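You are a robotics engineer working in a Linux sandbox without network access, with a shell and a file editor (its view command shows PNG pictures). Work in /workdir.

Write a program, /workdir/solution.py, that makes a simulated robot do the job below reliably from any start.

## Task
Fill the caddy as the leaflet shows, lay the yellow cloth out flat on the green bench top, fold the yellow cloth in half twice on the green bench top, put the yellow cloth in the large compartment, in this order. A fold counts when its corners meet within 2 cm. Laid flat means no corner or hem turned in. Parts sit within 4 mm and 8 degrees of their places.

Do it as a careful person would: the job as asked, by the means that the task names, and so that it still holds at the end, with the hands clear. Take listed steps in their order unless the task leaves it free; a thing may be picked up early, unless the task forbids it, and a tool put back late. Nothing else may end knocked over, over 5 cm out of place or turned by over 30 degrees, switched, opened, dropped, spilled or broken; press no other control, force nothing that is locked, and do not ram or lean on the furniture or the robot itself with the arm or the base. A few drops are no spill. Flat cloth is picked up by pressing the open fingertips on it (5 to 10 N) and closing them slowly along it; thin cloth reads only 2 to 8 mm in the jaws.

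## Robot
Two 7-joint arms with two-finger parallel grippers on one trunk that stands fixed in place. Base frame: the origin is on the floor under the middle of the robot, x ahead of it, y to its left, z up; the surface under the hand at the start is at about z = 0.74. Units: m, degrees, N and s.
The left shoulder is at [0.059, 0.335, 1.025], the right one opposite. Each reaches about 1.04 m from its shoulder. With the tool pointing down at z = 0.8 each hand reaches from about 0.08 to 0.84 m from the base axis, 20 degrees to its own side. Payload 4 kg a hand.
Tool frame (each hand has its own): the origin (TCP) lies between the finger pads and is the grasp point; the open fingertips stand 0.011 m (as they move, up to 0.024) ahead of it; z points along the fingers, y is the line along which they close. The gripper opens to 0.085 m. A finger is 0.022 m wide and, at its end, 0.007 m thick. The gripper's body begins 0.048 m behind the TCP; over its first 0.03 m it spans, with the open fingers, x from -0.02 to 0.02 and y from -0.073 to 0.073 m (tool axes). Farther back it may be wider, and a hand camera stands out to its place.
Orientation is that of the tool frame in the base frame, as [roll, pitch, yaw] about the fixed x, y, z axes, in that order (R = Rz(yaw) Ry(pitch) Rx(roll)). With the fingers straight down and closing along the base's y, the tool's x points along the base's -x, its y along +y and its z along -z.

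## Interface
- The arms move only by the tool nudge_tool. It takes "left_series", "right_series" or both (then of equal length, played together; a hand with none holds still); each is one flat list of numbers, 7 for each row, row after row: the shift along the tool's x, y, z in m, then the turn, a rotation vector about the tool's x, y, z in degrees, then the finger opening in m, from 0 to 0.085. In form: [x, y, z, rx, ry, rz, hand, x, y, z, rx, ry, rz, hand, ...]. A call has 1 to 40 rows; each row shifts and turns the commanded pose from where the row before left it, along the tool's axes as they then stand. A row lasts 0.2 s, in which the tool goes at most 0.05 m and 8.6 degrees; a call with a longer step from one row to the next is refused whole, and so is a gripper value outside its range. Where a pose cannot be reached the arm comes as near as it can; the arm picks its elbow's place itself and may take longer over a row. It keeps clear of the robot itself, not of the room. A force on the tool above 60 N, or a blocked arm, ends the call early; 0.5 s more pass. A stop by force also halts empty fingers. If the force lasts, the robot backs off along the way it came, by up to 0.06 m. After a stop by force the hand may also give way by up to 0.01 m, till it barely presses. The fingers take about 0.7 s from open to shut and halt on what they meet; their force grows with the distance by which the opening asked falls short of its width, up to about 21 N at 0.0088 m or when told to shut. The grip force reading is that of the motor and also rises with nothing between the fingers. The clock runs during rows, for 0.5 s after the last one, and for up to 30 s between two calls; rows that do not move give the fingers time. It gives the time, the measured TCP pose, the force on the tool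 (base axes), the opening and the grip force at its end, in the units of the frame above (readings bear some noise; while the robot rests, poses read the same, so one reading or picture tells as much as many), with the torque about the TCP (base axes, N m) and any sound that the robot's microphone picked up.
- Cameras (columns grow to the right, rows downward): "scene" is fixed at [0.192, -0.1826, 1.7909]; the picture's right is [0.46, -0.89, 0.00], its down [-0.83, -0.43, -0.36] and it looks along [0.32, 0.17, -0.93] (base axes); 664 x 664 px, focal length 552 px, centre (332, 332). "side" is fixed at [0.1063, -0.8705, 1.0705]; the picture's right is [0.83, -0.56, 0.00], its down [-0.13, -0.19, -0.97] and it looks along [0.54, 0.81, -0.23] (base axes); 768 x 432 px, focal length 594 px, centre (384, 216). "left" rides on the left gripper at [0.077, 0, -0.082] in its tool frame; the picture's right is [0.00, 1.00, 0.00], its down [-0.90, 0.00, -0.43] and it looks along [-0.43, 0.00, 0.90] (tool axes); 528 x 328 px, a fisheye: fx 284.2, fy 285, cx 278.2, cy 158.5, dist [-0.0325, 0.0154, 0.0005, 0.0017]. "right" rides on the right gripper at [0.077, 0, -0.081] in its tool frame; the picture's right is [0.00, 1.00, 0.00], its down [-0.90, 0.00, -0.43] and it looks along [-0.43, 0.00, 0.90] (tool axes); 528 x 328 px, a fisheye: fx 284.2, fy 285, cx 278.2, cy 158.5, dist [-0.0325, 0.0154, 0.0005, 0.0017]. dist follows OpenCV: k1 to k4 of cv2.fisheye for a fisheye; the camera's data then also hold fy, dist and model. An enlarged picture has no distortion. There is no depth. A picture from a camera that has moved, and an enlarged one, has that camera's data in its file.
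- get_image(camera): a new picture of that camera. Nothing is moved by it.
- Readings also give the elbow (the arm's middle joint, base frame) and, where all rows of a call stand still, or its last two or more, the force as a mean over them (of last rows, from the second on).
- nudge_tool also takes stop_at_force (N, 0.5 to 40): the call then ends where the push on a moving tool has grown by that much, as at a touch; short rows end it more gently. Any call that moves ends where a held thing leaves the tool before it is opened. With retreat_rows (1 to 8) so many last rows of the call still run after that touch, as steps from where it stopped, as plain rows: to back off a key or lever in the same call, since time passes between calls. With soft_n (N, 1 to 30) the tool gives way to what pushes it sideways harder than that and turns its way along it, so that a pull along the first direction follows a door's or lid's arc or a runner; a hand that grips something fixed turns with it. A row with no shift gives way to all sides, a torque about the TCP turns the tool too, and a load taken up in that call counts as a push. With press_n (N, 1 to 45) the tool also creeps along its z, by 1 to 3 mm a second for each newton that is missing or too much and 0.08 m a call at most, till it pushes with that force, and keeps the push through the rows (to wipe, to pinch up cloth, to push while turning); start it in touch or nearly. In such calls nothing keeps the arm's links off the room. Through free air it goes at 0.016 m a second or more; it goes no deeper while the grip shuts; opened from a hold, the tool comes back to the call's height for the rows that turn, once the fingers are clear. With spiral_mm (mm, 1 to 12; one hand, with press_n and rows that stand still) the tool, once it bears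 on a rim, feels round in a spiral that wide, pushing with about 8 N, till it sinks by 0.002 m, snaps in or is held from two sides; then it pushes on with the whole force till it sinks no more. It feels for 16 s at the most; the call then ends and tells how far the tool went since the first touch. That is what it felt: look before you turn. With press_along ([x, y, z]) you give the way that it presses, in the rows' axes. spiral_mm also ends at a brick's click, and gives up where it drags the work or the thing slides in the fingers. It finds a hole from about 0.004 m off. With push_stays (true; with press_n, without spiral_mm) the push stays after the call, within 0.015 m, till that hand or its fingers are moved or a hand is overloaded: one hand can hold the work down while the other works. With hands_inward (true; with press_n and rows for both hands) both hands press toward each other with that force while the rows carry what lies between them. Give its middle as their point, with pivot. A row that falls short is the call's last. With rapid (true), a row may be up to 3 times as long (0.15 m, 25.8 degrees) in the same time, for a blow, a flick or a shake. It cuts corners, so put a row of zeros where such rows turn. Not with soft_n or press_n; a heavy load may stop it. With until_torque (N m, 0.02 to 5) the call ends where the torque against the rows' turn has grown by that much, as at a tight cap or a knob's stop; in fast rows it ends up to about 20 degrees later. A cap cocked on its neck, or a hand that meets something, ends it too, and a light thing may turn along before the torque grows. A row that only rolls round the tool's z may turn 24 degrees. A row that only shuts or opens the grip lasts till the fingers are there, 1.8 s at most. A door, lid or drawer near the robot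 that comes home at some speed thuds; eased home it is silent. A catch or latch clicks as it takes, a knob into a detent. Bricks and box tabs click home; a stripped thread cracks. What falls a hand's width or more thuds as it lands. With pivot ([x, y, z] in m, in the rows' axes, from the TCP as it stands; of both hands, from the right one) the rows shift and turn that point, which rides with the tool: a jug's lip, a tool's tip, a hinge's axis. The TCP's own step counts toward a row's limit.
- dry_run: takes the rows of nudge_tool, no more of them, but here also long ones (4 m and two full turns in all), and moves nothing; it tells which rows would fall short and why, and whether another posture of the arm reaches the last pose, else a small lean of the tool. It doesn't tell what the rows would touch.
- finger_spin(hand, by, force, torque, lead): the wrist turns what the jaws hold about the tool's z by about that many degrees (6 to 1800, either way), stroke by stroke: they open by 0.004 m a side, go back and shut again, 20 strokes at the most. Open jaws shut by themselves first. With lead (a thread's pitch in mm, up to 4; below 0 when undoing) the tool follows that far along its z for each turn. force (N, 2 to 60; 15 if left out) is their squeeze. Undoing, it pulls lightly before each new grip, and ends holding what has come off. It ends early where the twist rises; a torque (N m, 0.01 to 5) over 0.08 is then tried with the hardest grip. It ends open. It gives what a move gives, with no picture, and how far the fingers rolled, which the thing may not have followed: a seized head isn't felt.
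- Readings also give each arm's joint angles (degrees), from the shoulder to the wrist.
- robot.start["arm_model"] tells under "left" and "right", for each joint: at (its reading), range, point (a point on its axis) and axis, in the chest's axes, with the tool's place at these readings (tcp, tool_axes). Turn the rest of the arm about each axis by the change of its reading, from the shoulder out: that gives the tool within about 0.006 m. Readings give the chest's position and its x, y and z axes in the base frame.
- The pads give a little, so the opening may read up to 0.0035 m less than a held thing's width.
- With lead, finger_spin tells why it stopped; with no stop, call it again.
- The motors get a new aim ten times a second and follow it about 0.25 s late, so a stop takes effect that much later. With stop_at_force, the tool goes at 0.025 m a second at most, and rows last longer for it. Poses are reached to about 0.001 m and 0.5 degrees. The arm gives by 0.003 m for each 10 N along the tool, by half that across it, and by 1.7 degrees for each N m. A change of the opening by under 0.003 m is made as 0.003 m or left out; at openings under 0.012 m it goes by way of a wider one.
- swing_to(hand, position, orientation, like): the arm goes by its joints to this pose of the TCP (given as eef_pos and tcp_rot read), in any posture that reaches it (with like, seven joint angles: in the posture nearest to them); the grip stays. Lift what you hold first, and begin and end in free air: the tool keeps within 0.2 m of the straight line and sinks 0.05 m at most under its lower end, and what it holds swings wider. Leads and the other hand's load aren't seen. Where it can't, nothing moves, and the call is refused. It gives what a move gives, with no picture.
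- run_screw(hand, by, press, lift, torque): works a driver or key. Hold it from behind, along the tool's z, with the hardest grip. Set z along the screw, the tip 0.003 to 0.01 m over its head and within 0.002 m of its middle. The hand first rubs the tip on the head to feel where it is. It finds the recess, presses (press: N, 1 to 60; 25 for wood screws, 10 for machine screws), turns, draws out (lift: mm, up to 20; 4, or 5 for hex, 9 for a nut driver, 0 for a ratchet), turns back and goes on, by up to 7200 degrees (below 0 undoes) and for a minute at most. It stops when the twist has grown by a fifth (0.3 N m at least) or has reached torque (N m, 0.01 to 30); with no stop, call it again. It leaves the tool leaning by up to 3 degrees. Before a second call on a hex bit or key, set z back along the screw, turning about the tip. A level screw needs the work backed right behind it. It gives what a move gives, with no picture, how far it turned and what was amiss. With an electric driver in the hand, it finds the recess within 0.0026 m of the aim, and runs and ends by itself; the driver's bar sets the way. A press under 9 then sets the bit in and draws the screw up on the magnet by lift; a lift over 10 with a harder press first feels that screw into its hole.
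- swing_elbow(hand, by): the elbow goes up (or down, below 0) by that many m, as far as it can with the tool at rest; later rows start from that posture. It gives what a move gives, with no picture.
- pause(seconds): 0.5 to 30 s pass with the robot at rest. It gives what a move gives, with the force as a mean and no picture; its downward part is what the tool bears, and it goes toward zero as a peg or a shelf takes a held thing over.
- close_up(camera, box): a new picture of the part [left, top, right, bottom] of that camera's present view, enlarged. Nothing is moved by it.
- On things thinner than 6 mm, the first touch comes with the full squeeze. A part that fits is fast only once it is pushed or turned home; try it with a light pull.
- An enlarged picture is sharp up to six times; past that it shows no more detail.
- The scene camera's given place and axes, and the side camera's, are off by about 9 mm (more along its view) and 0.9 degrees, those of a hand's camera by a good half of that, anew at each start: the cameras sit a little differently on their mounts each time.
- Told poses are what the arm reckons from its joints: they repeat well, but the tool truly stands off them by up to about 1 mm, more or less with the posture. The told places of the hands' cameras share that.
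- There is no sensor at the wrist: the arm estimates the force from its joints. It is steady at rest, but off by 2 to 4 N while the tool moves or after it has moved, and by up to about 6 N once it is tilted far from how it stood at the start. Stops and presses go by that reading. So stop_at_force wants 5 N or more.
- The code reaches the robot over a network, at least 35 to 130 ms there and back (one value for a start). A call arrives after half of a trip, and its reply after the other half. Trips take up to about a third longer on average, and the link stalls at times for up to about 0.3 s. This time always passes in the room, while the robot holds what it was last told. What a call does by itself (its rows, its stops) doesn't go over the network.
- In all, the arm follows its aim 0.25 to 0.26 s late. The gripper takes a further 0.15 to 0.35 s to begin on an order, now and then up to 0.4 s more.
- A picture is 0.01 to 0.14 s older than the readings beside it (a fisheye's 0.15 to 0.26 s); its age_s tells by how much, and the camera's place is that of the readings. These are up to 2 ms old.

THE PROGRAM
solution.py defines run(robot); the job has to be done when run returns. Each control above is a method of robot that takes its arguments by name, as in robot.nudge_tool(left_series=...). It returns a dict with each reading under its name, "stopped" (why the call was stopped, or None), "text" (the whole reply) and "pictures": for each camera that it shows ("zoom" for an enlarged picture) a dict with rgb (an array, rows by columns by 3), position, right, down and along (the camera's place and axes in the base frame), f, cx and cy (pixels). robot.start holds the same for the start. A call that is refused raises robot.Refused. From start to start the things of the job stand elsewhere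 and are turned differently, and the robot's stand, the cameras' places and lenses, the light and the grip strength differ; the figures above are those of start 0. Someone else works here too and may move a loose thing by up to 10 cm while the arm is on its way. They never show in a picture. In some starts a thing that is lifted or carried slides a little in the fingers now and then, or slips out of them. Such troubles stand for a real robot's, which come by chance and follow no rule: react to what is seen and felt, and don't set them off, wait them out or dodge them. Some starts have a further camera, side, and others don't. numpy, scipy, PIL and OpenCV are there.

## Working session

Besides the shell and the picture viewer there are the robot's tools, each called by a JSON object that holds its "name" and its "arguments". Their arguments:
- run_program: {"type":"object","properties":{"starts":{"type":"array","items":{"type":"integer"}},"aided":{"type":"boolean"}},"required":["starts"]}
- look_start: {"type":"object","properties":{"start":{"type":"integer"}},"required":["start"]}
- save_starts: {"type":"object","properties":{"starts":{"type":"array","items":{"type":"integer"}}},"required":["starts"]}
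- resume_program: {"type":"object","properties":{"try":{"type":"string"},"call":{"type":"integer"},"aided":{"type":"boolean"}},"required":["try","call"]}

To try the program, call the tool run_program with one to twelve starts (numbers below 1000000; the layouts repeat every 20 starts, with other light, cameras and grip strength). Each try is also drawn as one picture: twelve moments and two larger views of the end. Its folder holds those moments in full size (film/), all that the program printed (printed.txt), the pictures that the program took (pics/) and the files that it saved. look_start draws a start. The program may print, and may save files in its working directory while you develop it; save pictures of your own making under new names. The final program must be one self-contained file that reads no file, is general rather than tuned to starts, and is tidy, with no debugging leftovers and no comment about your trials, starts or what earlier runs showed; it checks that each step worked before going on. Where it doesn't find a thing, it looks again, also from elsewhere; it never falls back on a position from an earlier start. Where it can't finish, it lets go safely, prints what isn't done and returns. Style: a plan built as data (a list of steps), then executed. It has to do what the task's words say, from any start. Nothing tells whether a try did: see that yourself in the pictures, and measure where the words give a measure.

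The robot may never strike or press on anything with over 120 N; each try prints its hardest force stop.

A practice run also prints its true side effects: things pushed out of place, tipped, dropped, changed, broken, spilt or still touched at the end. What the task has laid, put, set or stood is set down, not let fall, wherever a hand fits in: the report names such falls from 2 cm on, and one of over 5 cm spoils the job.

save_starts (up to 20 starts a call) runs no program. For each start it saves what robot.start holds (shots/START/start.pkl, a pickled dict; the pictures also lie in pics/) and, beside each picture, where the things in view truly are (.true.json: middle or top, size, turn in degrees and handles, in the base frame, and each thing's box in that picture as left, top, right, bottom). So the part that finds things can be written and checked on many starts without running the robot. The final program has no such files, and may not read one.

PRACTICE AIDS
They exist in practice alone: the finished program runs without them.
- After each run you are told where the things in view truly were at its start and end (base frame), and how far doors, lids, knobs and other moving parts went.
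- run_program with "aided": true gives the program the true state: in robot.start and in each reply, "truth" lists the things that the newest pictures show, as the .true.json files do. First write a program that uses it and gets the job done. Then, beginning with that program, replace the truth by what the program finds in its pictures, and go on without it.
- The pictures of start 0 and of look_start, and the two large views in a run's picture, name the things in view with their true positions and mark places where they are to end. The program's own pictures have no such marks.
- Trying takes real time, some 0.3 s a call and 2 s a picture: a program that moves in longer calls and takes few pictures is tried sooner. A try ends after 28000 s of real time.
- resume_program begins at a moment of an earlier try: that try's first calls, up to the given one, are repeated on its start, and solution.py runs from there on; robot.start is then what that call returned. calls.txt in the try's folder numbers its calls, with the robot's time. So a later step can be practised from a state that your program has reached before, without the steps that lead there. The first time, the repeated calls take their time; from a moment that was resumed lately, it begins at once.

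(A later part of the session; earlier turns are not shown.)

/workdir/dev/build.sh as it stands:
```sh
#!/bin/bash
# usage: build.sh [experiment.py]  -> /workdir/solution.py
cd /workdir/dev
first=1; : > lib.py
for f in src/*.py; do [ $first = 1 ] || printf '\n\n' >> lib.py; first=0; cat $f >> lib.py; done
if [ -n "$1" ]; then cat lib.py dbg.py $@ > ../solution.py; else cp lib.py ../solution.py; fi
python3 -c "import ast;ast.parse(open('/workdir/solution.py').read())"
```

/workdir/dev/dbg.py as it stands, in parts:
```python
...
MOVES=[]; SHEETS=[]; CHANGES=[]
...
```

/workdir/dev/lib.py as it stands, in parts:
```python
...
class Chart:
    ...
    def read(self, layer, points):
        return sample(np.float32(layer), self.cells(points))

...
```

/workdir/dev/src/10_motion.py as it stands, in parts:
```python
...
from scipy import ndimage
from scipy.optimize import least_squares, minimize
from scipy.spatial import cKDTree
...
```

```bash
cd /workdir/dev; cat src/50_workplace.py src/55_handling.py src/58_retrieving.py
```

```text
# ---------------------------------------------------------------- the arms at the bench

CRUISE = BENCH + 0.13


class Workplace:
    """The arms, their cameras and what these have shown of the bench."""

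    def __init__(self, robot):
        self.rig = Rig(robot)
        self.arms = list(self.rig.arms.values())
        self.eyes = {arm: Eye(self.rig, arm) for arm in self.arms}
        self.bench = None

    @staticmethod
    def stations(arm, shift=(0.0, 0.0)):
        """Poses from which an arm sees its half of the bench, the inner one first."""
        targets = [at_height(np.add((0.5, arm.sign * y), shift), BENCH) for y in (0.16, 0.5)]
        return [viewing_pose(target, 0.47, arm.sign * 90, -16) for target in targets]

    def reach(self, arm, pose, **options):
        """Takes an empty hand to a pose, by the joints where rows cannot get it there."""
        for _ in range(2):
            if any(map(arm.can_run, arm.routes(pose, CRUISE))):
                stopped = self.rig.travel(arm, pose, CRUISE, **options)
            elif (joints := arm.posture(pose, 3)) is None:
                raise Mishap(f"the {arm.side} arm does not reach {np.round(pose.pos, 3)}")
            else:
                self.rig.go(arm, arm.raised(arm.aim, CRUISE), **options)
                stopped = self.rig.swing(arm, pose, joints)
            if not stopped and length(arm.pose.pos - pose.pos) < 0.01:
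                return
            if stopped and not let_slip(stopped):
                break
        raise Mishap(f"the {arm.side} hand did not get to {np.round(pose.pos, 3)}")

    def park(self, arm):
        """Takes a hand out of the way and eases its arm's posture."""
        home = Pose(arm.around(arm.sign * 47, 0.40, 1.02), arm.sign * 110)
        if length(arm.aim.pos - home.pos) > 0.02:
            self.reach(arm, home, speed=0.24)
        if arm.strained:
            log('  relax',arm.side,np.degrees(arm.joints).round())
            self.rig.swing(arm, home, arm.posture(home))

    def withdraw(self, arm):
        """Opens the fingers a little and draws them back from what they held."""
        self.rig.grip({arm: arm.width + 0.007}, 2)
        self.rig.go(arm, arm.aim.shifted(-0.045 * arm.aim.axes[:, 2]), speed=0.12)

    def put_down(self):
        """Lowers whatever a hand still holds till it rests, and lets go of it."""
        for arm in self.arms:
            if arm.opening < 0.001 < arm.width:
                low = arm.aim.at(min(arm.aim.pos[2], BENCH + 0.03))
                log('put down',arm.side,arm.width)
                self.rig.feel(arm, low, low.pos[2])
                self.withdraw(arm)

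    def retire(self):
        """Lets go and parks both arms; one that the other holds up goes after it."""
        self.put_down()
        for arm in self.arms + self.arms:
            try:
                self.park(arm)
            except Mishap as mishap:
                print(f"parking: {mishap}")
                log('MISHAP parking',mishap)

    def get_ready(self):
        """Brings the arms into a known posture, calibrates their cameras and finds everything on the bench."""
        views = []
        for arm in self.arms:
            outer = self.stations(arm)[1]
            self.rig.swing(arm, outer, arm.posture(outer))
        for arm, eye in self.eyes.items():
            shots, fingers = [], []
            for pose in self.stations(arm):
                self.reach(arm, pose, opening=WIDE_OPEN, still=3)
                shots.append((eye.picture(), arm.pose, arm.width))
                fingers += eye.finger_pictures()
            eye.calibrate(fingers, [shot[0] for shot in shots])
            views += [eye.view(*shot) for shot in shots]
        self.bench = Bench(views)
        for arm in self.arms:
            arm.room = self.bench.hand_room

    def survey(self, shift=(0.0, 0.0), but=None):
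        """Looks over the whole bench again; returns the views."""
        views = []
        for arm, eye in self.eyes.items():
            self.park(self.rig.other(arm))
            for pose in self.stations(arm, shift):
                self.reach(arm, pose, opening=WIDE_OPEN, still=3, speed=0.24)
                views.append(eye.look(None))
        self.bench.update(views, but)
        return views

    def sight_caddy(self):
        """Measures anew where the caddy stands; returns a view of it."""
        caddy = self.bench.caddy
        arm = self.rig.left if caddy.xy[1] > 0.0 else self.rig.right
        heading = arm.sign * 100 + wrap(caddy.yaw - arm.sign * 100, 180)
        for _ in range(2):
            view = self.look_at(arm, at_height(self.bench.caddy.xy, CADDY_TOP), 0.4, heading, None)
            found = fit_caddy([view], self.bench.caddy)
            log('caddy',found and offc(found))
            if found is not None:
                self.bench.caddy = found
                break
            self.survey()
        return view

    def viewpoint(self, arm, target, distance, heading, pitch):
        """A pose from which an arm sees a target from above, with about this heading and pitch, or None."""
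        options = itertools.product((0, 30, -30, 60, -60, 90, -90, 135, -135, 180), (0, -15, 12, 24, 36))
        for turn, lean in sorted(options, key=lambda option: abs(option[0]) / 6 + abs(option[1] - pitch)):
            pose = viewing_pose(target, distance, heading + turn, lean)
            if arm.posture(pose, 10) is not None:
                return pose
        return None

    def look_at(self, arm, target, distance, heading, box=MIDDLE_BOX, pitch=-5):
        pose = self.viewpoint(arm, target, distance, heading, pitch)
        if pose is None:
            raise Trouble(f"the {arm.side} hand cannot get a view of {np.round(target, 2)}")
        self.park(self.rig.other(arm))
        if arm.strained:
            self.park(arm)
        self.reach(arm, pose, opening=WIDE_OPEN, still=3, speed=0.24)
        return self.eyes[arm].look(box)
# ---------------------------------------------------------------- handling parts

@dataclass(frozen=True)
class Grasp:
    """How a hand holds a part: pitched about the closing line, and `shift` off its middle toward the camera."""
    arm: Arm
    part: Part
    pitch: float
    shift: float

    def pose(self, spot, foot, roll=0.0):
        """The tool's pose for the part at a Spot that is turned like the hand's heading; `roll` tips it toward -y."""
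        tips = [-self.shift, 0.0, self.part.tips + 0.008 * abs(toward(self.pitch)[1])]
        upright = with_tips_at(tips, 0.0, lean_toward((1.0, 0.0), self.pitch), self.part.gauge)
        turn = spin(spot.yaw) @ turn_matrix(np.radians([roll, 0.0, 0.0]))
        foot += abs(toward(roll)[1]) * self.part.size[1] / 2
        return Pose.from_axes(at_height(spot.xy, foot) + turn @ upright.pos, turn @ upright.axes)

    def centred(self, middle, heading, roll):
        """The tool's pose that has the part's middle at a point."""
        pose = self.pose(Spot(np.zeros(2), heading), 0.0, roll)
        return replace(pose, pos=middle - pose.axes @ self.solid(UP * self.part.size[2] / 2))

    def strain(self, spot, roll):
        """The wrist's angle when it stands the part at a Spot, or None if it cannot."""
        postures = [self.arm.posture(self.pose(spot, BENCH + height, roll)) for height in (0.0, 0.07)]
        return None if any(joints is None for joints in postures) else float(np.degrees(postures[0][6]))

    def ways(self, spot, step, rolls=(0,)):
        """The turns of a Spot, `step` apart, at which it works, each with its roll and its wrist angle."""
        turned = [replace(spot, yaw=spot.yaw + turn) for turn in range(0, 360, step)]
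        return [(way, roll, strain) for way in turned for roll in rolls if (strain := self.strain(way, roll)) is not None]

    def least_roll(self, spot, roll):
        """How much of a roll has to stay for the arm to reach a Spot."""
        return next((roll * share for share in (0.0, 0.3, 0.6) if self.strain(spot, roll * share) is not None), roll)

    def solid(self, points):
        """Points of the held part in the tool's frame."""
        pose = self.pose(Spot(np.zeros(2)), 0.0)
        return (points - pose.pos) @ pose.axes

    def fingers(self, spot, near, far):
        """Points of the ground under the fingers, between these distances from the part's middle line."""
        sides = np.outer((1, -1), np.linspace(near, far, 6)).ravel()
        return spot.place(block(np.array([-0.011, 0.0, 0.011]) - self.shift, sides, [0.0]))

    @property
    def firm(self):
        """Whether the opening tells that the part is between the fingers."""
        slack = 0.0025 + 0.06 * self.part.gauge + self.part.doubt
        return self.arm.width > 0.005 and abs(self.arm.width - self.part.gauge) < slack


class Handler:
    """Grips, carries and sets down parts."""

    PITCHES = (0, 7, -7, 14, -14, 22, -22)

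    def __init__(self, place):
        self.place, self.rig, self.bench = place, place.rig, place.bench

    def free_spots(self, part):
        """Spots on the open bench with room for a part and for fingers, those between the arms first."""
        near = np.array([0.48, 0.0])
        grid = block(np.arange(-0.3, 0.31, 0.03), np.arange(-0.39, 0.4, 0.03), [0.0])[:, :2] + near
        outline = block(np.linspace(-0.5, 0.5, 7) * part.size[0], np.array([-0.5, 0.5]) * part.size[1], [0.0])
        spots = []
        for yaw in (0,) if part.round else (0, 45, 90, 135):
            points = grid[:, None] + Spot(np.zeros(2), yaw).place(outline[:, :2])
            room = np.minimum(self.bench.room(points, but=part), self.bench.inset(points)).min(1)
            spots += [(length(xy - near) - 4 * min(gap, 0.06), Spot(xy, yaw)) for xy, gap in zip(grid, room) if gap > 0.03]
        return [spot for _, spot in sorted(spots, key=lambda pair: pair[0])[:40]]

    def clasp(self, grasp):
        self.rig.grip({grasp.arm: min(grasp.part.size[1], grasp.arm.opening)}, 2)
        self.rig.grip({grasp.arm: 0.0})
        return grasp.firm

    def check_hold(self, grasp):
        if not grasp.firm:
            log('LOST',grasp.arm.width); show(grasp.arm); self.rig.robot.get_image(camera='scene'); log(tr(grasp.part))
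            if grasp.arm.width < 0.001:
                self.place.withdraw(grasp.arm)
            self.bench.spots[grasp.part] = Spot(grasp.arm.pose.pos[:2], grasp.arm.pose.heading)
            raise Mishap("it slipped out of the fingers")

    def carry(self, grasp, spot, roll=0.0):
        """Carries the held part to just over a Spot."""
        arm = grasp.arm
        line = np.linspace(arm.aim.pos[:2], spot.xy, 20)
        over_cloth = self.bench.cloth.gap(line).min() < grasp.part.size[0] / 2 + 0.04
        height = 0.088 if over_cloth or grasp.part is DIVIDER else 0.056
        goal = grasp.pose(spot, BENCH + 0.056, roll)
        level = grasp.pose(spot, BENCH + 0.056, grasp.least_roll(spot, roll))
        stopped = self.rig.travel(arm, level, level.pos[2] + height - 0.056, speed=0.12)
        self.check_hold(grasp)
        stopped = stopped or self.rig.go(arm, goal, speed=0.12, still=2)
        self.check_hold(grasp)
        if stopped:
            raise Mishap("the hand did not get through with it")

    def set_down(self, grasp, spot, roll=0.0):
        arm, pose = grasp.arm, grasp.pose(spot, BENCH, roll)
        self.carry(grasp, spot, roll)
        self.rig.feel(arm, pose.shifted(-0.002 * UP), pose.pos[2])
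        self.rig.bear_down(arm, [arm.aim] * (5 + int(grasp.part.doubt / 0.003)), 6)
        log('set',grasp.part.name,round((arm.pose.pos[2]-pose.pos[2])*1000,1),arm.force,arm.width)
        self.check_hold(grasp)
        self.place.withdraw(arm)
class Retriever(Handler):
    """Finds a part that has gone astray and stands it upright on the open bench."""

    def __init__(self, place):
        super().__init__(place)
        self.noted = None

    def retrieve(self, part, last):
        """Leaves the part among the bench's spots; `last` is the Spot where it was last seen or felt, if any."""
        for spot in self.whereabouts(part, last):
            for _ in range(5):
                found = self.inspect(part, spot)
                if found is None:
                    break
                lie, spot, share = found
                if lie is part and share > 0.65:
                    self.bench.spots[part] = spot
                    return
                spot = self.right(part, lie, spot)
        raise Mishap("it is not in sight")

    # ---- finding

    def whereabouts(self, part, last):
        """Spots on the bench at which the part may be."""
        if last is not None and self.bench.caddy.gap(last.xy, CADDY_SIZE) > -0.03:
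            yield last
        for shift, least in (((0.0, 0.0), 0.5), ((-0.06, 0.03), 0.25)):
            if (spot := self.in_caddy(part, least)) is not None:
                if self.bench.caddy.gap(spot.xy, CADDY_SIZE) > -0.005:
                    yield spot
                yield self.clear_away(part, spot, CADDY_FLOOR)
            views = self.place.survey(shift, but=part)
            for outline in self.bench.strays(views, self.bench.top.xy, self.bench.reach, 0.0025)[:4]:
                yield bounding(outline)[0]

    def chart_caddy(self):
        view = self.place.sight_caddy()
        return self.bench.caddy, Chart([view], CADDY_TOP, self.bench.caddy.xy, 0.27, 0.0015)

    def note_caddy(self):
        """Keeps a picture of the caddy, against which a part that falls into it will show."""
        self.noted = self.chart_caddy()

    def in_caddy(self, part, least):
        """The Spot of a part that has come to lie in or on the caddy since that was noted, if it scores `least`, or None."""
        (was, before), (caddy, now) = self.noted, self.chart_caddy()
        points = was.place(caddy.local(now.points))
        change = np.dstack([before.read(old, points) - new for old, new in zip(before.tones(2, 0.3), now.tones(2, 0.3))])
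        change = np.clip(length(change / (0.06, 0.06, 0.18)) - 0.5, 0.0, 1.0)
        change *= now.seen & (before.read(before.seen, points) > 0.99) & ~is_green(now) & ~is_yellow(now)
        change *= caddy.gap(now.points, CADDY_SIZE) < part.size[0] / 2
        score, spot = now.best_fit(change, -0.5 * change, (part.size[0] - 0.008, 0.022), (0.012, 0.026), 6)
        log('REC in caddy?',round(score,2),round(float(caddy.gap(spot.xy,CADDY_SIZE)),3),off(part,spot)); CHANGES.append(change)
        return spot if score > least and caddy.gap(spot.xy, CADDY_SIZE) < 0.012 else None

    def inspect(self, part, spot):
        """Looks from close by; returns the part as it lies, its Spot and the share of its outline that fits, or None."""
        target, distance = at_height(spot.xy, BENCH + 0.02), 0.2 + 0.4 * part.size[0]
        arm = self.rig.left if spot.xy[1] > 0 else self.rig.right
        for _ in range(2):
            view = self.place.look_at(arm, target, distance, arm.sign * 100 + wrap(spot.yaw - arm.sign * 100, 180))
            guesses = [bounding(outline)[0] for outline in self.bench.strays([view], spot.xy, 0.2, 0.0015)[:3]]
            if not guesses:
                return None
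            lie, spot, share, likeness = max((make_out(view, part, guess) for guess in guesses),
                                             key=lambda option: option[2] + 2 * option[3])
            log('REC inspect',lie.quarters,round(share,2),round(float(likeness),2),off(part,spot),tr(part) and tr(part)['tilt'])
            if length(spot.xy - target[:2]) < 0.04:
                break
            target = at_height(spot.xy, target[2])
        return (lie, spot, share) if share + 2 * likeness > 1.3 else None

    # ---- righting

    def right(self, part, lie, spot):
        """Brings a part one step nearer to standing on the open bench; returns the Spot where it is left."""
        if lie is part or (self.bench.room(spot.place(lie.shape[0])).min() < 0.008 and lie.quarters == 2):
            return self.clear_away(part, spot, BENCH)
        if part is DIVIDER:
            return self.stand_divider(lie, spot)
        return self.move(lie, spot, BENCH, nod=-68) if lie.round else self.move(lie, spot, BENCH, roll=50)

    def clear_away(self, part, spot, floor):
        """Takes a part, whichever way it lies, to the open bench."""
        lie = part.fallen(2 if part.round else 1)
        return self.move(replace(lie, doubt=0.03), spot, floor)

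    def takes(self, lie, spot, floor, shifts):
        """Ways to grip a part with the fingertips above the things next to it, the best first: (Grasp, Spot, opening)."""
        options = []
        for arm, pitch, shift in itertools.product(self.place.arms, self.PITCHES, shifts):
            grasp = Grasp(arm, lie, pitch, shift)
            for (way, _, strain), spare in itertools.product(grasp.ways(spot, 30 if lie.round else 180), (0.034, 0.014)):
                ground = self.bench.height(grasp.fingers(way, lie.size[1] / 2, (lie.size[1] + spare) / 2 + 0.008))
                tips = max(lie.tips, BENCH + ground.max() + 0.001 - floor)
                cost = 3000 * (tips - lie.tips) + abs(pitch) + 150 * abs(shift - shifts[0]) - 300 * spare + abs(strain) / 50
                options.append((cost, replace(grasp, part=replace(lie, tips=tips)), way, lie.size[1] + spare))
        return [option[1:] for option in sorted(options, key=lambda option: option[0])]

    def landing(self, grasp, spots, roll=0.0):
        """The first of these Spots on which a grasp can set its part down, or None."""
        for spot in spots:
            for way, _, _ in sorted(grasp.ways(spot, 30 if grasp.part.round else 180, (roll,)), key=lambda way: abs(way[2])):
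                pose = grasp.pose(way, BENCH, roll)
                hand = pose.pos[:2] - np.outer((0.05, 0.1, 0.25), pose.axes[:2, 2])
                if self.bench.room(hand[:2]).min() > 0.04 and hand[2, 0] > 0.27:
                    return way
        return None

    def take(self, grasp, spot, floor, opening):
        arm, pose = grasp.arm, grasp.pose(spot, floor)
        self.place.park(self.rig.other(arm))
        self.place.reach(arm, grasp.pose(spot, floor + 0.07), opening=opening, still=2)
        if self.rig.feel(arm, pose, pose.pos[2]):
            self.rig.go(arm, arm.aim.shifted((fingertip(grasp.part.gauge) - fingertip(opening)) * UP))
        log('REC take',arm.side,grasp.pitch,grasp.shift,round(grasp.part.tips,3),opening,'short',round(arm.pose.pos[2]-pose.pos[2],3))
        if not self.clasp(grasp):
            raise Mishap("the fingers did not get hold of it")
        log('  width',arm.width)

    def move(self, lie, spot, floor, roll=0.0, nod=0.0):
        """Sets a part down on the open bench, rolled toward its foot or nodding so far that it drops on that side."""
        spots = self.free_spots(lie)
        shifts = (0.0,) if lie.size[0] < 0.1 else np.array([0.0, 0.2, -0.2]) * lie.size[0]
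        for grasp, way, opening in self.takes(lie, spot, floor, shifts)[:30]:
            tipped, tilt = replace(grasp, pitch=grasp.pitch + nod), roll * np.sign(toward(way.yaw - spot.yaw)[0])
            if (goal := self.landing(tipped, spots, tilt)) is not None:
                log('REC move',roll,nod,goal.xy,goal.yaw)
                self.take(grasp, way, floor, opening)
                self.set_down(tipped, goal, tilt)
                return goal
        raise Trouble(f"no hand can take the {lie.name} up where it lies")

    def stand_divider(self, lie, spot):
        """Takes the flat divider by its edges and passes it to the other hand, which takes it by its faces."""
        spots = self.free_spots(DIVIDER)
        for giver, way, opening in self.takes(lie, spot, BENCH, (0.06,))[:12]:
            taker = Grasp(self.rig.other(giver.arm), DIVIDER, 0, 0.04)
            goal = self.landing(taker, spots)
            for x, heading in itertools.product((0.42, 0.38, 0.46), (0, 180)):
                middle, roll = np.array([x, 0.0, BENCH + 0.1]), -45 * giver.arm.sign * toward(heading)[0]
                giving, taking = giver.centred(middle, heading, roll), taker.centred(middle, heading + 180, roll)
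                ready = taking.shifted(-0.06 * taking.axes[:, 2])
                if goal and all(arm.posture(pose) is not None
                                for arm, pose in ((giver.arm, giving), (taker.arm, taking), (taker.arm, ready))):
                    log('REC hand over',giver.arm.side,x,heading)
                    self.take(giver, way, BENCH, opening)
                    self.pass_on(giver, giving, taker, (ready, taking))
                    self.set_down(taker, goal)
                    return goal
        raise Trouble("the hands cannot stand the divider up")

    def pass_on(self, giver, giving, taker, approach):
        self.rig.travel(giver.arm, giving, giving.pos[2], speed=0.12)
        self.check_hold(giver)
        self.place.reach(taker.arm, approach[0], opening=0.036)
        stopped = self.rig.go(taker.arm, approach[1], speed=0.05, still=2)
        log('  taker',stopped,taker.arm.force); self.rig.robot.get_image(camera='scene')
        if stopped or not self.clasp(taker):
            self.place.withdraw(taker.arm)
            self.place.park(taker.arm)
            raise Mishap("the other hand did not get hold of it")
        self.place.withdraw(giver.arm)
        self.place.park(giver.arm)
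```

```bash
cd /workdir/dev; cat src/60_filling.py; grep -n "log(\|show(\|truth(\|note(\|inhand(\|CHANGES\|SHOTS\|MOVES\|off(\|offc(\|get_image" src/20_camera.py src/30_sight.py src/40_things.py; cat dbg.py; cat empty.py
```

```text
# ---------------------------------------------------------------- filling the caddy

@dataclass(frozen=True)
class Transfer:
    grasp: Grasp
    source: Spot
    goal: Spot
    roll: float
    seats: bool
    cost: float


class Filler(Handler):
    """Takes parts from the bench to their places in the caddy."""

    RELAY_COST = 10
    GOES = 14

    def __init__(self, place):
        super().__init__(place)
        self.retriever = Retriever(place)
        self.caddy_stays = False        # whether a second look found the caddy where it was

    def fit(self, part):
        self.retriever.note_caddy()
        last, self.caddy_stays = None, False
        for _ in range(self.GOES):
            try:
                if part not in self.bench.spots:
                    self.retriever.retrieve(part, last)
                if self.attempt(part):
                    self.bench.seated.append(part)
                    return
            except Mishap as mishap:
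                print(f"{part.name}: {mishap}")
                log('MISHAP',part.name,mishap)
                self.place.put_down()
                last = self.bench.spots.pop(part, None)
        raise Trouble(f"the {part.name} does not get into its place")

    def attempt(self, part):
        """Moves a part to its seat or to where the other hand can take it; tells whether it is seated."""
        transfer = self.plan(part)
        arm = transfer.grasp.arm
        self.examine(arm, part, transfer.source.yaw)
        transfer = self.plan(part)
        if transfer.grasp.arm is not arm:
            return False
        grasp = self.pick(transfer.grasp, transfer.source)
        if not transfer.seats:
            self.stand(grasp, transfer.goal)
            return False
        seat = self.sight_seat(grasp, transfer)
        if seat is not None:
            if self.insert(grasp, seat, transfer.roll):
                return True
            log('MISHAP did not go home')
            self.rig.go(arm, arm.aim.shifted(0.03 * UP), speed=0.06)
        self.stand(grasp, transfer.source)
        before = self.bench.caddy
        self.place.sight_caddy()
        self.caddy_stays = seat is None and length(self.bench.caddy.xy - before.xy) < 0.004
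        return False

    def examine(self, arm, part, heading):
        """Measures from close by where a part stands."""
        for _ in range(3):
            guess = self.bench.spots[part]
            view = self.place.look_at(arm, at_height(guess.xy, BENCH + 0.02), 0.17 + 0.4 * part.size[0], heading)
            spot = self.bench.search([view], part, guess.xy, 0.2, 0.0015)
            if spot is None:
                raise Mishap("it is not where it was")
            fitted, share = fit_part(view, part, spot)
            self.bench.spots[part] = fitted if share > 0.6 else spot
            log('examine',part.name,round(share,2),off(part,fitted),off(part,spot))
            if share > 0.6 and length(spot.xy - guess.xy) < 0.04:
                return
        raise Mishap("it does not stand as it should")

    # ---- planning

    def finger_room(self, grasp, spot):
        side = grasp.part.size[1] / 2 + 0.015
        return float(self.bench.room(grasp.fingers(spot, side, side + 0.012), but=grasp.part).min())

    def transfer(self, arm, part, source, goal, seats):
        """The easiest way for an arm to take a part from one Spot to another, or None."""
        step = 30 if part.round else 180
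        shifts = (0.035, 0.06) if part is DIVIDER else (0.0,) if part.round else (0.0, 0.03)
        rolls = (0,) if not seats else (12, -12) if part is DIVIDER else (6, -6, 9, -9)
        best = None
        for pitch, shift in itertools.product(self.PITCHES, shifts):
            grasp, base = Grasp(arm, part, pitch, shift), abs(pitch) + 150 * (shift - shifts[0])
            goals = grasp.ways(goal, 180 if seats else step, rolls) if not best or base < best.cost else []
            goals = [(end, roll, last, abs(grasp.least_roll(end, roll))) for end, roll, last in goals]
            for start, _, first in grasp.ways(source, step) if goals else []:
                cramped = 1200 * np.clip(0.012 - self.finger_room(grasp, start), 0.0, 0.03)
                for end, roll, last, slant in goals:
                    cost = base + cramped + abs(roll) / 10 + slant * (30 if part is DIVIDER else 2.5)
                    cost += (abs(first - last) + abs(first) / 2) / 100
                    if not best or cost < best.cost:
                        best = Transfer(grasp, start, end, roll, seats, cost)
        return best

    def plan(self, part):
        """A Transfer to the part's seat, or else to a Spot from which one is possible."""
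        source, seat = self.bench.spots[part], part.seat_in(self.bench.caddy)
        arms = sorted(self.place.arms, key=lambda arm: length(arm.shoulder[:2] - seat.xy))
        options = [way for arm in arms if (way := self.transfer(arm, part, source, seat, True))]
        if all(way.cost > self.RELAY_COST for way in options):
            relays = (self.relay(arms, part, source, spot, seat) for spot in self.free_spots(part))
            options += itertools.islice(filter(None, relays), 3)
        if not options:
            raise Trouble(f"no hand can bring the {part.name} to its place")
        return min(options, key=lambda way: way.cost)

    def relay(self, arms, part, source, spot, seat):
        """The first of two Transfers that seat a part by way of a Spot, with the cost of both, or None."""
        second = self.transfer(arms[0], part, spot, seat, True)
        firsts = [way for arm in arms if second and (way := self.transfer(arm, part, source, spot, False))]
        first = min(firsts, key=lambda way: way.cost, default=None)
        return first and replace(first, cost=first.cost + second.cost + self.RELAY_COST)

    # ---- handling

    def pick(self, grasp, spot):
        """Grips a part where it stands; returns the grasp as it turned out."""
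        arm, part, pose = grasp.arm, grasp.part, grasp.pose(spot, BENCH)
        spare = np.clip(2 * self.finger_room(grasp, spot) + 0.02, 0.012, 0.03)
        above = pose.shifted((part.size[2] - part.tips + 0.015) * UP)
        self.place.reach(arm, above, opening=part.size[1] + spare, still=3)
        found, share = fit_part(self.place.eyes[arm].look(), part, spot, (20, 10, 4))
        log('pre',part.name,round(share,2),(spot.local(found.xy)*1000).round(1),off(part,found))
        if share < 0.35 or length(found.xy - spot.xy) > 0.006:
            raise Mishap("it is not where it was")
        blocked = self.rig.feel(arm, pose, pose.pos[2])
        if not blocked or arm.pose.pos[2] < pose.pos[2] + 0.003:
            self.rig.trim(arm, pose)
            if self.clasp(grasp):
                hand = Spot(spot.xy + (arm.pose.pos - pose.pos)[:2], spot.yaw)
                found, share = fit_part(self.place.eyes[arm].look(), part, hand, (14, 8, 4))
                log('picked',part.name,arm.side,grasp.pitch,arm.width,round(share,2),(hand.local(found.xy)*1000).round(1),off(part,found))
                del self.bench.spots[part]
                return replace(grasp, shift=grasp.shift + (hand.local(found.xy)[0] if share > 0.4 else 0.0))
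        self.place.withdraw(arm)
        raise Mishap("the fingers did not get hold of it")

    def stand(self, grasp, spot):
        self.set_down(grasp, spot)
        self.bench.spots[grasp.part] = spot

    def sight_seat(self, grasp, transfer):
        """Carries the part over its seat and looks at the caddy; returns the seat as it lies now, or None."""
        arm, views = grasp.arm, []
        self.carry(grasp, transfer.goal, transfer.roll)
        over = arm.aim
        for pose in (over.shifted(at_height(shift * toward(over.heading), 0.0)) for shift in (0.0, 0.04, -0.04)):
            if views and not arm.can_run([pose]):
                continue
            if views:
                self.rig.go(arm, pose, speed=0.1, still=2)
            views.append(self.place.eyes[arm].look(None, [grasp.solid(grasp.part.shape[0])]))
            caddy = fit_caddy(views, self.bench.caddy, (16, 8, 6, 3, 2))
            log('hover',caddy and offc(caddy), 'in hand',inhand(grasp),transfer.roll,grasp.least_roll(transfer.goal,transfer.roll))
            if caddy is not None:
                self.bench.caddy, seat = caddy, grasp.part.seat_in(caddy)
                return replace(seat, yaw=transfer.goal.yaw + wrap(seat.yaw - transfer.goal.yaw, 180))
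        return transfer.goal if self.caddy_stays else None

    def insert(self, grasp, seat, roll):
        """Dips the part's low edge into the seat, slides it against the seat's side and rights it there.

        Returns whether it is home; if not, it is in the hand.
        """
        arm, part = grasp.arm, grasp.part
        side, last = np.sign(roll), grasp.least_roll(seat, roll)
        home = grasp.pose(seat, CADDY_FLOOR, last)

        def pose(x, y, tilt, foot):
            return grasp.pose(replace(seat, xy=seat.place([x, side * y])), foot, tilt)

        sweep = 0.0 if part.round else 0.0025
        entry = pose(sweep, 0.0025, roll, CADDY_FLOOR)
        self.rig.go(arm, entry.at(arm.aim.pos[2]), speed=0.05)
        self.rig.feel(arm, entry.shifted((part.rim - 0.004) * UP), entry.pos[2] + part.rim)
        self.check_hold(grasp)
        foot = CADDY_FLOOR + arm.pose.pos[2] - entry.pos[2]
        rows = (0, 2, 7, 9, 15, 21, 24, 30)
        course = np.array([(sweep, 0.0025, roll), (sweep, 0.0025, roll), (-sweep, 0.0025, roll), (0, 0.0025, roll),
                           (0, -0.0028, roll), (0, -0.002, last), (0, 0, last), (0, 0, last)])
        steps = np.array([np.interp(range(rows[-1]), rows, values) for values in course.T]).T
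        self.rig.bear_down(arm, [pose(*step, foot) for step in steps], 6)
        if arm.pose.pos[2] > home.pos[2] + 0.0015:
            self.rig.bear_down(arm, [arm.aim] * 8, 9)
        log('foot',round((foot-CADDY_FLOOR)*1000,1),'left',round((arm.pose.pos[2]-home.pos[2])*1000,1),arm.force,inhand(grasp))
        self.check_hold(grasp)
        if arm.pose.pos[2] > home.pos[2] + 0.009:
            return False
        rise = self.feel_top(grasp, home)
        self.rig.robot.get_image(camera=arm.side)
        t=tr(part); c=truth('wooden caddy'); log('SEATED',part.name,'rise',round(rise*1000,1),t and ((Spot(np.array(c['centre'][:2]),c['yaw']).local(t['centre'])-part.seat[:2])*1000).round(1),t and round((t['centre'][2]-part.size[2]/2-CADDY_FLOOR)*1000),t and t.get('tilt'),'caddy',offc(self.bench.caddy))
        if abs(rise) < 0.0025:
            return True
        self.rig.grip({arm: part.size[1] + 0.012})
        self.rig.feel(arm, home.shifted(rise * UP), home.pos[2] + rise)
        self.clasp(grasp)
        self.check_hold(grasp)
        return False

    def feel_top(self, grasp, home):
        """Lets go and taps the part's top with the shut fingers; returns how far above its place that is."""
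        arm, part = grasp.arm, grasp.part
        tap = home.shifted((part.size[2] - part.tips + fingertip(0.0) - fingertip(part.gauge)) * UP)
        self.rig.grip({arm: arm.width + 0.007}, 2)
        self.rig.go(arm, tap.shifted(0.018 * UP), speed=0.08)
        self.rig.grip({arm: 0.0})
        self.rig.feel(arm, tap.shifted(-0.005 * UP), tap.pos[2])
        rise = arm.pose.pos[2] - tap.pos[2]
        self.rig.go(arm, tap.shifted(0.02 * UP), speed=0.08)
        return rise
src/30_sight.py:108:            return self.robot.get_image(camera=self.arm.side)["pictures"][self.arm.side]
src/30_sight.py:157:        red, green, blue = np.log(cv2.GaussianBlur(self.tint, (0, 0), blur) + haze).transpose(2, 0, 1)
src/40_things.py:192:    log('  make_out',[(o[0].quarters,round(o[1].yaw),round(o[2],2),round(float(o[3]),2)) for o in sorted(options,key=lambda o:-o[2]-2*o[3])[:4]])
src/40_things.py:266:            log('  end shift',round(shift*1000,1),int(clean.sum()),'err',(t:=truth('bench')) and round(1000*(self.left_end().xy[1]-t['top'][1]-0.65),1))


# ---- development helpers
import pickle, time
np.set_printoptions(precision=4, suppress=True, linewidth=220)
SHOTS = []
LOG = open('log.txt', 'w')
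def log(*a):
    print('[%.0f]' % LAST.get('clock', 0), *a, file=LOG, flush=True)
LAST = {}
CAP = 1500
class Spy:
    def __init__(s, robot):
        s.robot = robot; s.start = robot.start; s.Refused = robot.Refused; s.n = 0; s.verbose = False
        LAST.update(robot.start)
    def __getattr__(s, name):
        def f(**kw):
            r = getattr(s.robot, name)(**kw); s.n += 1
            LAST.update(r)
            if LAST['clock']>CAP: raise RuntimeError('time cap')
            if name in ('get_image', 'close_up'):
                SHOTS.append(dict(n=s.n, cam=kw['camera'], pic=list(r['pictures'].values())[0], truth=r.get('truth'),
                                  read={k: v for k, v in LAST.items() if k not in ('pictures', 'text', 'truth', 'arm_model')}))
            if r.get('stopped') or any('sound' in k or 'heard' in k for k in r):
                if s.verbose or 'changed by as much' not in str(r.get('stopped')):
                    log('  !', s.n, name, str(r.get('stopped'))[:150], {k: v for k, v in r.items() if 'sound' in k or 'heard' in k})
            return r
        return f
def truth(name):
    for t in LAST.get('truth') or []:
        if name in t['name']: return t
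def show(arm, tag=''):
    log(tag, arm.side, 'pos', arm.pose.pos, 'h %.1f' % arm.pose.heading, 'err', ((arm.pose.pos - arm.aim.pos) * 1000).round(1), 'F', arm.force, 'w', arm.width, 'q', np.degrees(arm.joints).round())
def save_shots():
    pickle.dump(SHOTS, open('shots.pkl', 'wb'))
NAMES={'divider':'divider','cream brush':'cream shoe brush','black brush':'black shoe brush','dauber':'round dauber','red tin':'red wax tin'}
def tr(p): return truth(NAMES[p.name])
def off(p,s):
    t=tr(p)
    return t and ((s.local(t['centre'])*1000).round(1).tolist(),0 if p.round else round(float(wrap(s.yaw-t['yaw'],180)),1))
def offc(s):
    t=truth('wooden caddy')
    return t and ((s.local(t['centre'])*1000).round(1).tolist(),round(float(wrap(s.yaw-t['yaw'])),2))
def inhand(g):
    t=tr(g.part)
    return t and (((np.array(t['centre'])-g.arm.pose.pos)@g.arm.pose.axes-g.solid(np.array([0,0,g.part.size[2]/2])))*1000).round(1).tolist()+[t.get('tilt')]
def cloth(robot,tag,cam='scene'):
    if cam: robot.get_image(camera=cam)
    t=truth('cloth')
    if t is None: log(tag,'not seen'); return None
    c=np.array(t['own_corners']); d=[int(round(1000*length(c[i]-c[j]))) for i,j in ((0,1),(1,2),(2,3),(3,0),(0,2),(1,3))]
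    log(tag,t['own_corners'],'open',t['lies_open'],'top',t['top_z'],'d',d)
    return c
def overhead(rig,arm,c,d=0.36,box=MIDDLE_BOX):
    for h in (20,60,100,0,140):
      for pitch in (0,10,20):
        p=viewing_pose(at_height(c,0.74),d,arm.sign*h,pitch)
        if arm.posture(p) is not None:
            rig.travel(arm,p,0.86,still=3,opening=0.085); rig.robot.close_up(camera=arm.side,box=list(box)); return
def variant():
    try:
        n=int(open('/workdir/dev/counter').read())
        try: open('/workdir/dev/counter','w').write(str(n+1))
        except Exception as e: log('no write',e)
        return n
    except Exception as e: log('no read',e); return 0
MOVES=[]; SHEETS=[]; CHANGES=[]
def note(f,s):
    t=truth('cloth'); c=np.array(t['own_corners']) if t else np.zeros((4,3))
    log('SEE',len(SHEETS),'cover %.2f size %s lacks %s'%(s.cover,(s.size*1000).round(),[int(1000*l.depth) for l in s.lacks((CLOTH_SIDE,CLOTH_SIDE))[:4]]),'UNSEEN'*(len(s.unseen)>0),'| open',t and t['lies_open'],'top',t and t['top_z'],'d',*[int(round(1000*length(c[i]-c[j]))) for i,j in ((0,1),(1,2),(2,3),(3,0),(0,2),(1,3))])
    SHEETS.append(dict(n=len(SHOTS),call=f.rig.robot.n,line=s.line,corner=s.chart.corner,cell=s.chart.cell,tint=np.float16(s.chart.tint),seen=s.chart.seen,truth=t,corners=[(k.tip,k.inward,k.trust) for k in s.corners]))
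def save_shots():
    pickle.dump(SHOTS, open('shots.pkl', 'wb')); pickle.dump((SHEETS,MOVES),open('sheets.pkl','wb')); pickle.dump(CHANGES,open('changes.pkl','wb'))
def prep(robot,key):
    """Workplace for a resumed run, cached under key"""
    import os
    f='/workdir/dev/cache/place_%s.pkl'%key; place=Workplace(robot)
    if os.path.exists(f):
        eyes,state=pickle.load(open(f,'rb'))
        for arm,eye in place.eyes.items(): eye.mount,eye.green=eyes[arm.side]
        def patch(d):
            p=Patch.__new__(Patch); p.chart=Chart.__new__(Chart); p.chart.__dict__.update(d[0]); p.gaps=d[1]; return p
        b=place.bench=Bench.__new__(Bench); b.size,b.reach=state['size'],state['reach']; b.top=Spot(*state['top']); b.caddy=Spot(*state['caddy'])
        b.leaflet,b.cloth=patch(state['leaflet']),patch(state['cloth']); b.spots={}; b.seated=list(PARTS)
        for arm in place.arms: arm.room=b.hand_room
    else:
        place.get_ready(); b=place.bench; b.spots={}
        pickle.dump(({a.side:(e.mount,e.green) for a,e in place.eyes.items()},dict(size=b.size,reach=b.reach,top=(b.top.xy,b.top.yaw),caddy=(b.caddy.xy,b.caddy.yaw),leaflet=(b.leaflet.chart.__dict__,b.leaflet.gaps),cloth=(b.cloth.chart.__dict__,b.cloth.gaps))),open(f,'wb'))
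    return place
def zs(robot,tag,cam='scene'):
    if cam: robot.get_image(camera=cam)
    t=truth('cloth'); c=np.array(t['own_corners'])
    log(tag,'z',[int(round((v[2]-BENCH)*1000)) for v in c],'d',*[int(round(1000*length(c[i]-c[j]))) for i,j in ((0,1),(1,2),(2,3),(3,0),(0,2),(1,3))],'open',t['lies_open'],'top',t['top_z'],'call',robot.n)
    return c
def exp(f):
    def run(robot):
        robot=Spy(robot)
        try: f(robot)
        except Exception:
            import traceback; log(traceback.format_exc())
        finally: save_shots()
    return run
def watch(place,arm,target,heading,dist=0.3,pitches=(62,55,48,40)):
    for pitch in pitches:
        for turn in (0,10,-10,20,-20,35,-35,50,-50):
            p=viewing_pose(np.array(target),dist,heading+turn,pitch)
            if arm.posture(p) is not None and p.pos[2]>BENCH+0.04 and any(map(arm.can_run,arm.routes(p,CRUISE))):
                place.reach(arm,p,opening=0.085,still=2); log('watch',pitch,turn); return
    log('no watch')
def peek(place,arm,p,r=0.1):
    v=View({**CAMERA_AXES,'position':CAMERA_PLACE,'rgb':np.zeros((328,528,3)),'f':284,'cx':278,'cy':158,'model':'fisheye','dist':[-0.0325,0.0154,0.0005,0.0017]})
    q=(np.array(p)-arm.pose.pos)@arm.pose.axes; u=v.project(q); k=r*284/length(q-CAMERA_PLACE)
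    place.rig.robot.close_up(camera=arm.side,box=[float(x) for x in np.clip((u[0]-k,u[1]-k*0.7,u[0]+k,u[1]+k*0.7),0,(528,328,528,328))])
```

```bash
cd /workdir/dev; cat > final.py <<'EOF'
"""Builds /workdir/dev/clean.py from src without the development lines."""
import glob,re,ast,sys,builtins
text='\n\n'.join(open(f).read() for f in sorted(glob.glob('/workdir/dev/src/*.py')))
DEV=re.compile(r"^\s*(log\(|note\(self|MOVES\.append|self\.rig\.robot\.get_image\(camera=arm|t=tr\(part\)|w=\[h\.arm|if option is not move: log|robot=Spy|except Exception:|import traceback|finally: save_shots)")
lines=[l for l in text.split('\n') if not DEV.match(l)]
text='\n'.join(lines)
tree=ast.parse(text)
open('/workdir/dev/clean.py','w').write(text)
names={n.id for n in ast.walk(tree) if isinstance(n,ast.Name) and isinstance(n.ctx,ast.Load)}
attrs={n.attr for n in ast.walk(tree) if isinstance(n,ast.Attribute) and isinstance(n.ctx,ast.Load)}
bound=set(dir(builtins))
for n in ast.walk(tree):
    if isinstance(n,ast.Name) and not isinstance(n.ctx,ast.Load): bound.add(n.id)
    if isinstance(n,(ast.FunctionDef,ast.ClassDef)): bound.add(n.name)
    if isinstance(n,ast.arg): bound.add(n.arg)
    if isinstance(n,ast.alias): bound.add((n.asname or n.name).split('.')[0])
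    if isinstance(n,ast.ExceptHandler) and n.name: bound.add(n.name)
print('undefined',names-bound)
print('unused defs',[n.name for n in ast.walk(tree) if isinstance(n,(ast.FunctionDef,ast.ClassDef)) and n.name not in names|attrs and not n.name.startswith('__')])
print('unused globals',[t.id for n in tree.body if isinstance(n,ast.Assign) for tt in n.targets for t in ast.walk(tt) if isinstance(t,ast.Name) and t.id not in names])
print('unused imports',[n.name for n in ast.walk(tree) if isinstance(n,ast.alias) and (n.asname or n.name) not in names])
print('unused attrs',{n.attr for n in ast.walk(tree) if isinstance(n,ast.Attribute) and isinstance(n.ctx,ast.Store)}-attrs)
for f in ast.walk(tree):
    if isinstance(f,ast.FunctionDef):
        loads={n.id for n in ast.walk(f) if isinstance(n,ast.Name) and isinstance(n.ctx,ast.Load)}
        st={n.id for n in ast.walk(f) if isinstance(n,ast.Name) and isinstance(n.ctx,ast.Store)}|{a.arg for a in f.args.args}
        u={x for x in st-loads if x not in('_','self')}
        if u: print('unused local',f.name,u)
print('long',[(i+1,len(l)) for i,l in enumerate(lines) if len(l)>128], len(lines))
EOF
python3 final.py; grep -n "truth\|'" clean.py | grep -v '"""\|# ' | head -20
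```

```text
undefined set()
unused defs []
unused globals []
unused imports ['minimize']
unused attrs {'force'}
unused local over_nips {'opening'}
unused local over_nips {'opening'}
long [] 2808
533:    Returns the pixels found, the picture's normals there and the steepness of each step.
2570:        raise Spoilt("no hand can slide it to the bench's end")
2612:        raise Spoilt("it does not come to lie at the bench's end")
2775:    Step("smooth the cloth's hems", lambda job: job.folder.smooth_hems(), goes=2),
2776:    Step("smooth the cloth's corners down", lambda job: job.folder.smooth_corners(), goes=3),
```

```bash
cd /workdir/dev; cat src/20_camera.py; sed -n 85,211p src/30_sight.py
```

```text
# ---------------------------------------------------------------- cameras

class View:
    """A picture with its camera; `mount` corrects the told pose (shift and turn, in the camera's axes)."""

    def __init__(self, picture, mount=np.zeros(6)):
        self.picture = picture
        self.rgb = picture["rgb"]
        told = np.array([picture["right"], picture["down"], picture["along"]]).T
        left, _, right = np.linalg.svd(told)
        self.told_axes, self.told_origin = left @ right, np.array(picture["position"], float)
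        self.focal = np.array([picture["f"], picture.get("fy", picture["f"])])
        self.centre = np.array([picture["cx"], picture["cy"]]) - 0.5
        self.fisheye = picture.get("dist") if picture.get("model") == "fisheye" else None
        self.remount(mount)

    def remount(self, mount):
        self.origin = self.told_origin + self.told_axes @ mount[:3]
        self.axes = self.told_axes @ turn_matrix(mount[3:])
        return self

    def _stretch(self, angle):
        return 1 + sum(k * angle ** (2 * n + 2) for n, k in enumerate(self.fisheye))

    def project(self, points):
        local = (np.asarray(points) - self.origin) @ self.axes
        flat = local[..., :2] / np.maximum(local[..., 2:], 1e-3)
        if self.fisheye is not None:
            radius = length(flat)[..., None] + 1e-9
            angle = np.arctan(radius)
            flat = flat * angle * self._stretch(angle) / radius
        return flat * self.focal + self.centre

    def rays(self, pixels):
        flat = (np.asarray(pixels, float) - self.centre) / self.focal
        if self.fisheye is not None:
            radius = length(flat)[..., None] + 1e-9
            angle = radius
            for _ in range(5):
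                angle = radius / self._stretch(angle)
            flat = flat * np.tan(angle) / radius
        return at_height(flat, 1.0) @ self.axes.T

    def on_level(self, pixels, z):
        rays = self.rays(pixels)
        return self.origin + rays * (z - self.origin[2]) / np.minimum(rays[..., 2:], -1e-3)

    def contains(self, pixels, border=3):
        size = np.array(self.rgb.shape[1::-1])
        return np.all((pixels >= border) & (pixels <= size - 1 - border), axis=-1)


def sample(image, pixels):
    """Bilinear samples of an image at (column, row) positions."""
    flat = np.asarray(pixels, np.float32).reshape(-1, 2)
    padded = np.resize(flat, (-(-len(flat) // 512), 512, 2))
    values = cv2.remap(image, padded, None, cv2.INTER_LINEAR, borderMode=cv2.BORDER_CONSTANT)
    return values.reshape(-1, *image.shape[2:])[:len(flat)].reshape(np.shape(pixels)[:-1] + image.shape[2:])


def snap_to_edges(view, image, points, tangents, inward, reach):
    """Finds, near each model point, the step up of `image` toward `inward`.

    Returns the pixels found, the picture's normals there and the steepness of each step.
    """
    pixels = view.project(points)
    along = unit(view.project(points + 1e-3 * tangents) - pixels)
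    normals = across(along)
    normals *= np.sign(np.sum(normals * (view.project(points + 1e-3 * inward) - pixels), -1))[:, None]
    offsets = np.arange(-np.ceil(reach) - 2, np.ceil(reach) + 2.1, 0.5)
    grid = pixels[:, None] + offsets[:, None] * normals[:, None]
    profiles = np.mean([sample(image, grid + slide * along[:, None]) for slide in (-2, -1, 0, 1, 2)], axis=0)
    slope = ndimage.gaussian_filter1d(profiles, 1.3, axis=1, order=1, mode="nearest")
    peaks = (slope >= np.roll(slope, 1, 1)) & (slope >= np.roll(slope, -1, 1)) & (np.abs(offsets) <= reach)
    best = np.argmax(np.where(peaks, slope, 0) * np.exp(-0.5 * (offsets / reach) ** 2), axis=1)
    best = np.clip(best, 1, len(offsets) - 2)
    rows = np.arange(len(points))
    before, top, after = (slope[rows, best + k] for k in (-1, 0, 1))
    fine = np.clip(0.25 * (before - after) / np.minimum(before - 2 * top + after, -1e-9), -0.5, 0.5)
    seen = peaks[rows, best] & view.contains(grid[:, 0]) & view.contains(grid[:, -1])
    return pixels + (offsets[best] + fine)[:, None] * normals, normals, np.where(seen, 2 * top, 0.0)
            cv2.fillConvexPoly(self.clear, cv2.convexHull(np.int32(np.round(self.project(lump)))), 0.0)

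    def sees(self, points):
        pixels, ahead = self.project(points), unit(points - self.origin) @ self.axes[:, 2]
        return self.contains(pixels) & (sample(self.clear, pixels) > 0.99) & (ahead > 0.3)

    def redness(self, green_weight):
        return self.tint[..., 0] - green_weight * self.tint[..., 1]

    def green_at(self, points):
        tint = sample(self.tint, self.project(points))
        return tint[..., 0] < 1.16 * tint[..., 1]


class Eye:
    """A hand's camera."""

    def __init__(self, rig, arm):
        self.robot, self.arm = rig.robot, arm
        self.mount, self.green = np.zeros(6), None

    def picture(self, box=None):
        if box is None:
            return self.robot.get_image(camera=self.arm.side)["pictures"][self.arm.side]
        return self.robot.close_up(camera=self.arm.side, box=[float(v) for v in box])["pictures"]["zoom"]

    def finger_pictures(self):
        return [(side, self.picture(box)) for side, box in FINGER_BOXES.items()]

    def calibrate(self, finger_pictures, bench_pictures):
        self.mount = find_mount(finger_pictures)
        colours = np.concatenate([cv2.blur(picture["rgb"], (3, 3)).reshape(-1, 3) for picture in bench_pictures])
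        green = (colours[:, 1] > 1.1 * colours[:, 0]) & (colours[:, 1] > 1.05 * colours[:, 2]) & (colours[:, 1] > 40)
        if green.mean() < 0.03:
            raise Trouble("the green bench top is not in sight")
        self.green = np.median(colours[green], axis=0).astype(np.float32) + 4

    def view(self, picture, pose, opening, held=()):
        return HandView(picture, self.mount, self.green, pose, [*hand_blocks(opening), *held])

    def look(self, box=MIDDLE_BOX, held=()):
        return self.view(self.picture(box), self.arm.pose, self.arm.width, held)


def viewing_pose(target, distance, heading, pitch=0.0):
    """The pose in which the hand's camera has the target in the middle of the free part of its picture."""
    pose = Pose(np.zeros(3), heading, lean_toward(toward(heading), pitch))
    return pose.shifted(target - pose.axes @ (distance * unit([-0.3, 0.0, 0.95]) + CAMERA_PLACE))


class Chart:
    """Views laid onto a level plane, each cell from the view that shows it best; columns run along x.

    `red` and `blue` are log ratios to green and `light` is the log brightness; all are zero on the bare bench.
    """

    def __init__(self, views, z, centre, reach, cell):
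        self.cell, self.corner = cell, np.asarray(centre)[:2] - reach
        columns, rows = np.int32(np.broadcast_to(reach, 2) * 2 / cell) + 1
        self.points = self.corner + cell * np.dstack(np.meshgrid(np.arange(columns), np.arange(rows)))
        self.tint = np.ones((rows, columns, 3), np.float32)
        best, points = np.zeros((rows, columns)), at_height(self.points, z)
        for view in views:
            merit = unit(view.origin - points)[..., 2] * view.sees(points) * view.focal[0] ** 0.1
            soft = cv2.GaussianBlur(view.tint, (0, 0), max(0.5, 0.4 * cell * view.focal[0] / (view.origin[2] - z)))
            self.tint[merit > best] = sample(soft, view.project(points))[merit > best]
            best = np.maximum(best, merit)
        self.seen = best > 0
        self.red, self.blue, self.light = self.tones(0.7)

    def tones(self, blur, haze=1e-3):
        """Red, blue and light; a `haze` over the picture drowns the grain of its dark parts."""
        red, green, blue = np.log(cv2.GaussianBlur(self.tint, (0, 0), blur) + haze).transpose(2, 0, 1)
        return red - green, blue - green, green

    def cells(self, points):
        return (np.asarray(points)[..., :2] - self.corner) / self.cell

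    def read(self, layer, points):
        return sample(np.float32(layer), self.cells(points))

    def outlines(self, mask):
        """The outlines of a mask's patches in base coordinates, the largest first."""
        found, _ = cv2.findContours(np.uint8(mask), cv2.RETR_EXTERNAL, cv2.CHAIN_APPROX_NONE)
        return [self.corner + self.cell * line[:, 0] for line in sorted(found, key=cv2.contourArea, reverse=True)]

    def filled(self, outline):
        return cv2.fillPoly(np.zeros(self.seen.shape, np.uint8), [np.int32(np.round(self.cells(outline)))], 1) > 0

    def gaps(self, mask):
        """The distance from each cell to the mask, below zero inside it."""
        outside, inside = (cv2.distanceTransform(np.uint8(part), cv2.DIST_L2, 5) for part in (~mask, mask))
        return np.clip(outside - inside, -2000, 2000) * self.cell

    def opened(self, mask, width):
        size = int(width / self.cell) | 1
        disc = cv2.getStructuringElement(cv2.MORPH_ELLIPSE, (size, size))
        return cv2.morphologyEx(np.uint8(mask), cv2.MORPH_OPEN, disc) > 0

    def best_fit(self, inside, around, size, margin, step):
        """The score and Spot of the rectangle with the most `inside` evidence in it and `around` evidence about it."""
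        half = int((np.hypot(*size[:2]) / 2 + margin[1]) / self.cell) + 1
        offsets = self.cell * np.dstack(np.meshgrid(*[np.arange(-half, half + 1)] * 2))
        best = (-np.inf, None)
        for yaw in np.arange(0, 180, step):
            gap = Spot(np.zeros(2), yaw).gap(offsets, size)
            zones = ((inside, gap < 0), (around, (gap > margin[0]) & (gap < margin[1])))
            score = sum(cv2.filter2D(np.float32(evidence), -1, np.float32(zone / zone.sum()),
                                     borderType=cv2.BORDER_CONSTANT) for evidence, zone in zones)
            peak = np.unravel_index(np.argmax(score), score.shape)
            if score[peak] > best[0]:
                best = (float(score[peak]), Spot(self.points[peak], float(yaw)))
        return best


def bounding(outline):
    """The Spot of the least rectangle round an outline, turned along its length, and its size."""
    centre, size, yaw = cv2.minAreaRect(np.float32(outline))
    return Spot(np.array(centre), yaw if size[0] >= size[1] else yaw + 90), np.array([max(size), min(size)])


def hull(points):
    return cv2.convexHull(np.float32(points))[:, 0].astype(float)


def area(outline):
    return cv2.contourArea(np.float32(outline))
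```

```bash
cd /workdir/dev; sed -i 's/from scipy.optimize import least_squares, minimize/from scipy.optimize import least_squares/' src/10_motion.py; grep -n "minimize" dbg.py src/*.py; ./build.sh empty.py; cd ..; python3 -c "import solution"
```

```text
(no output)
```

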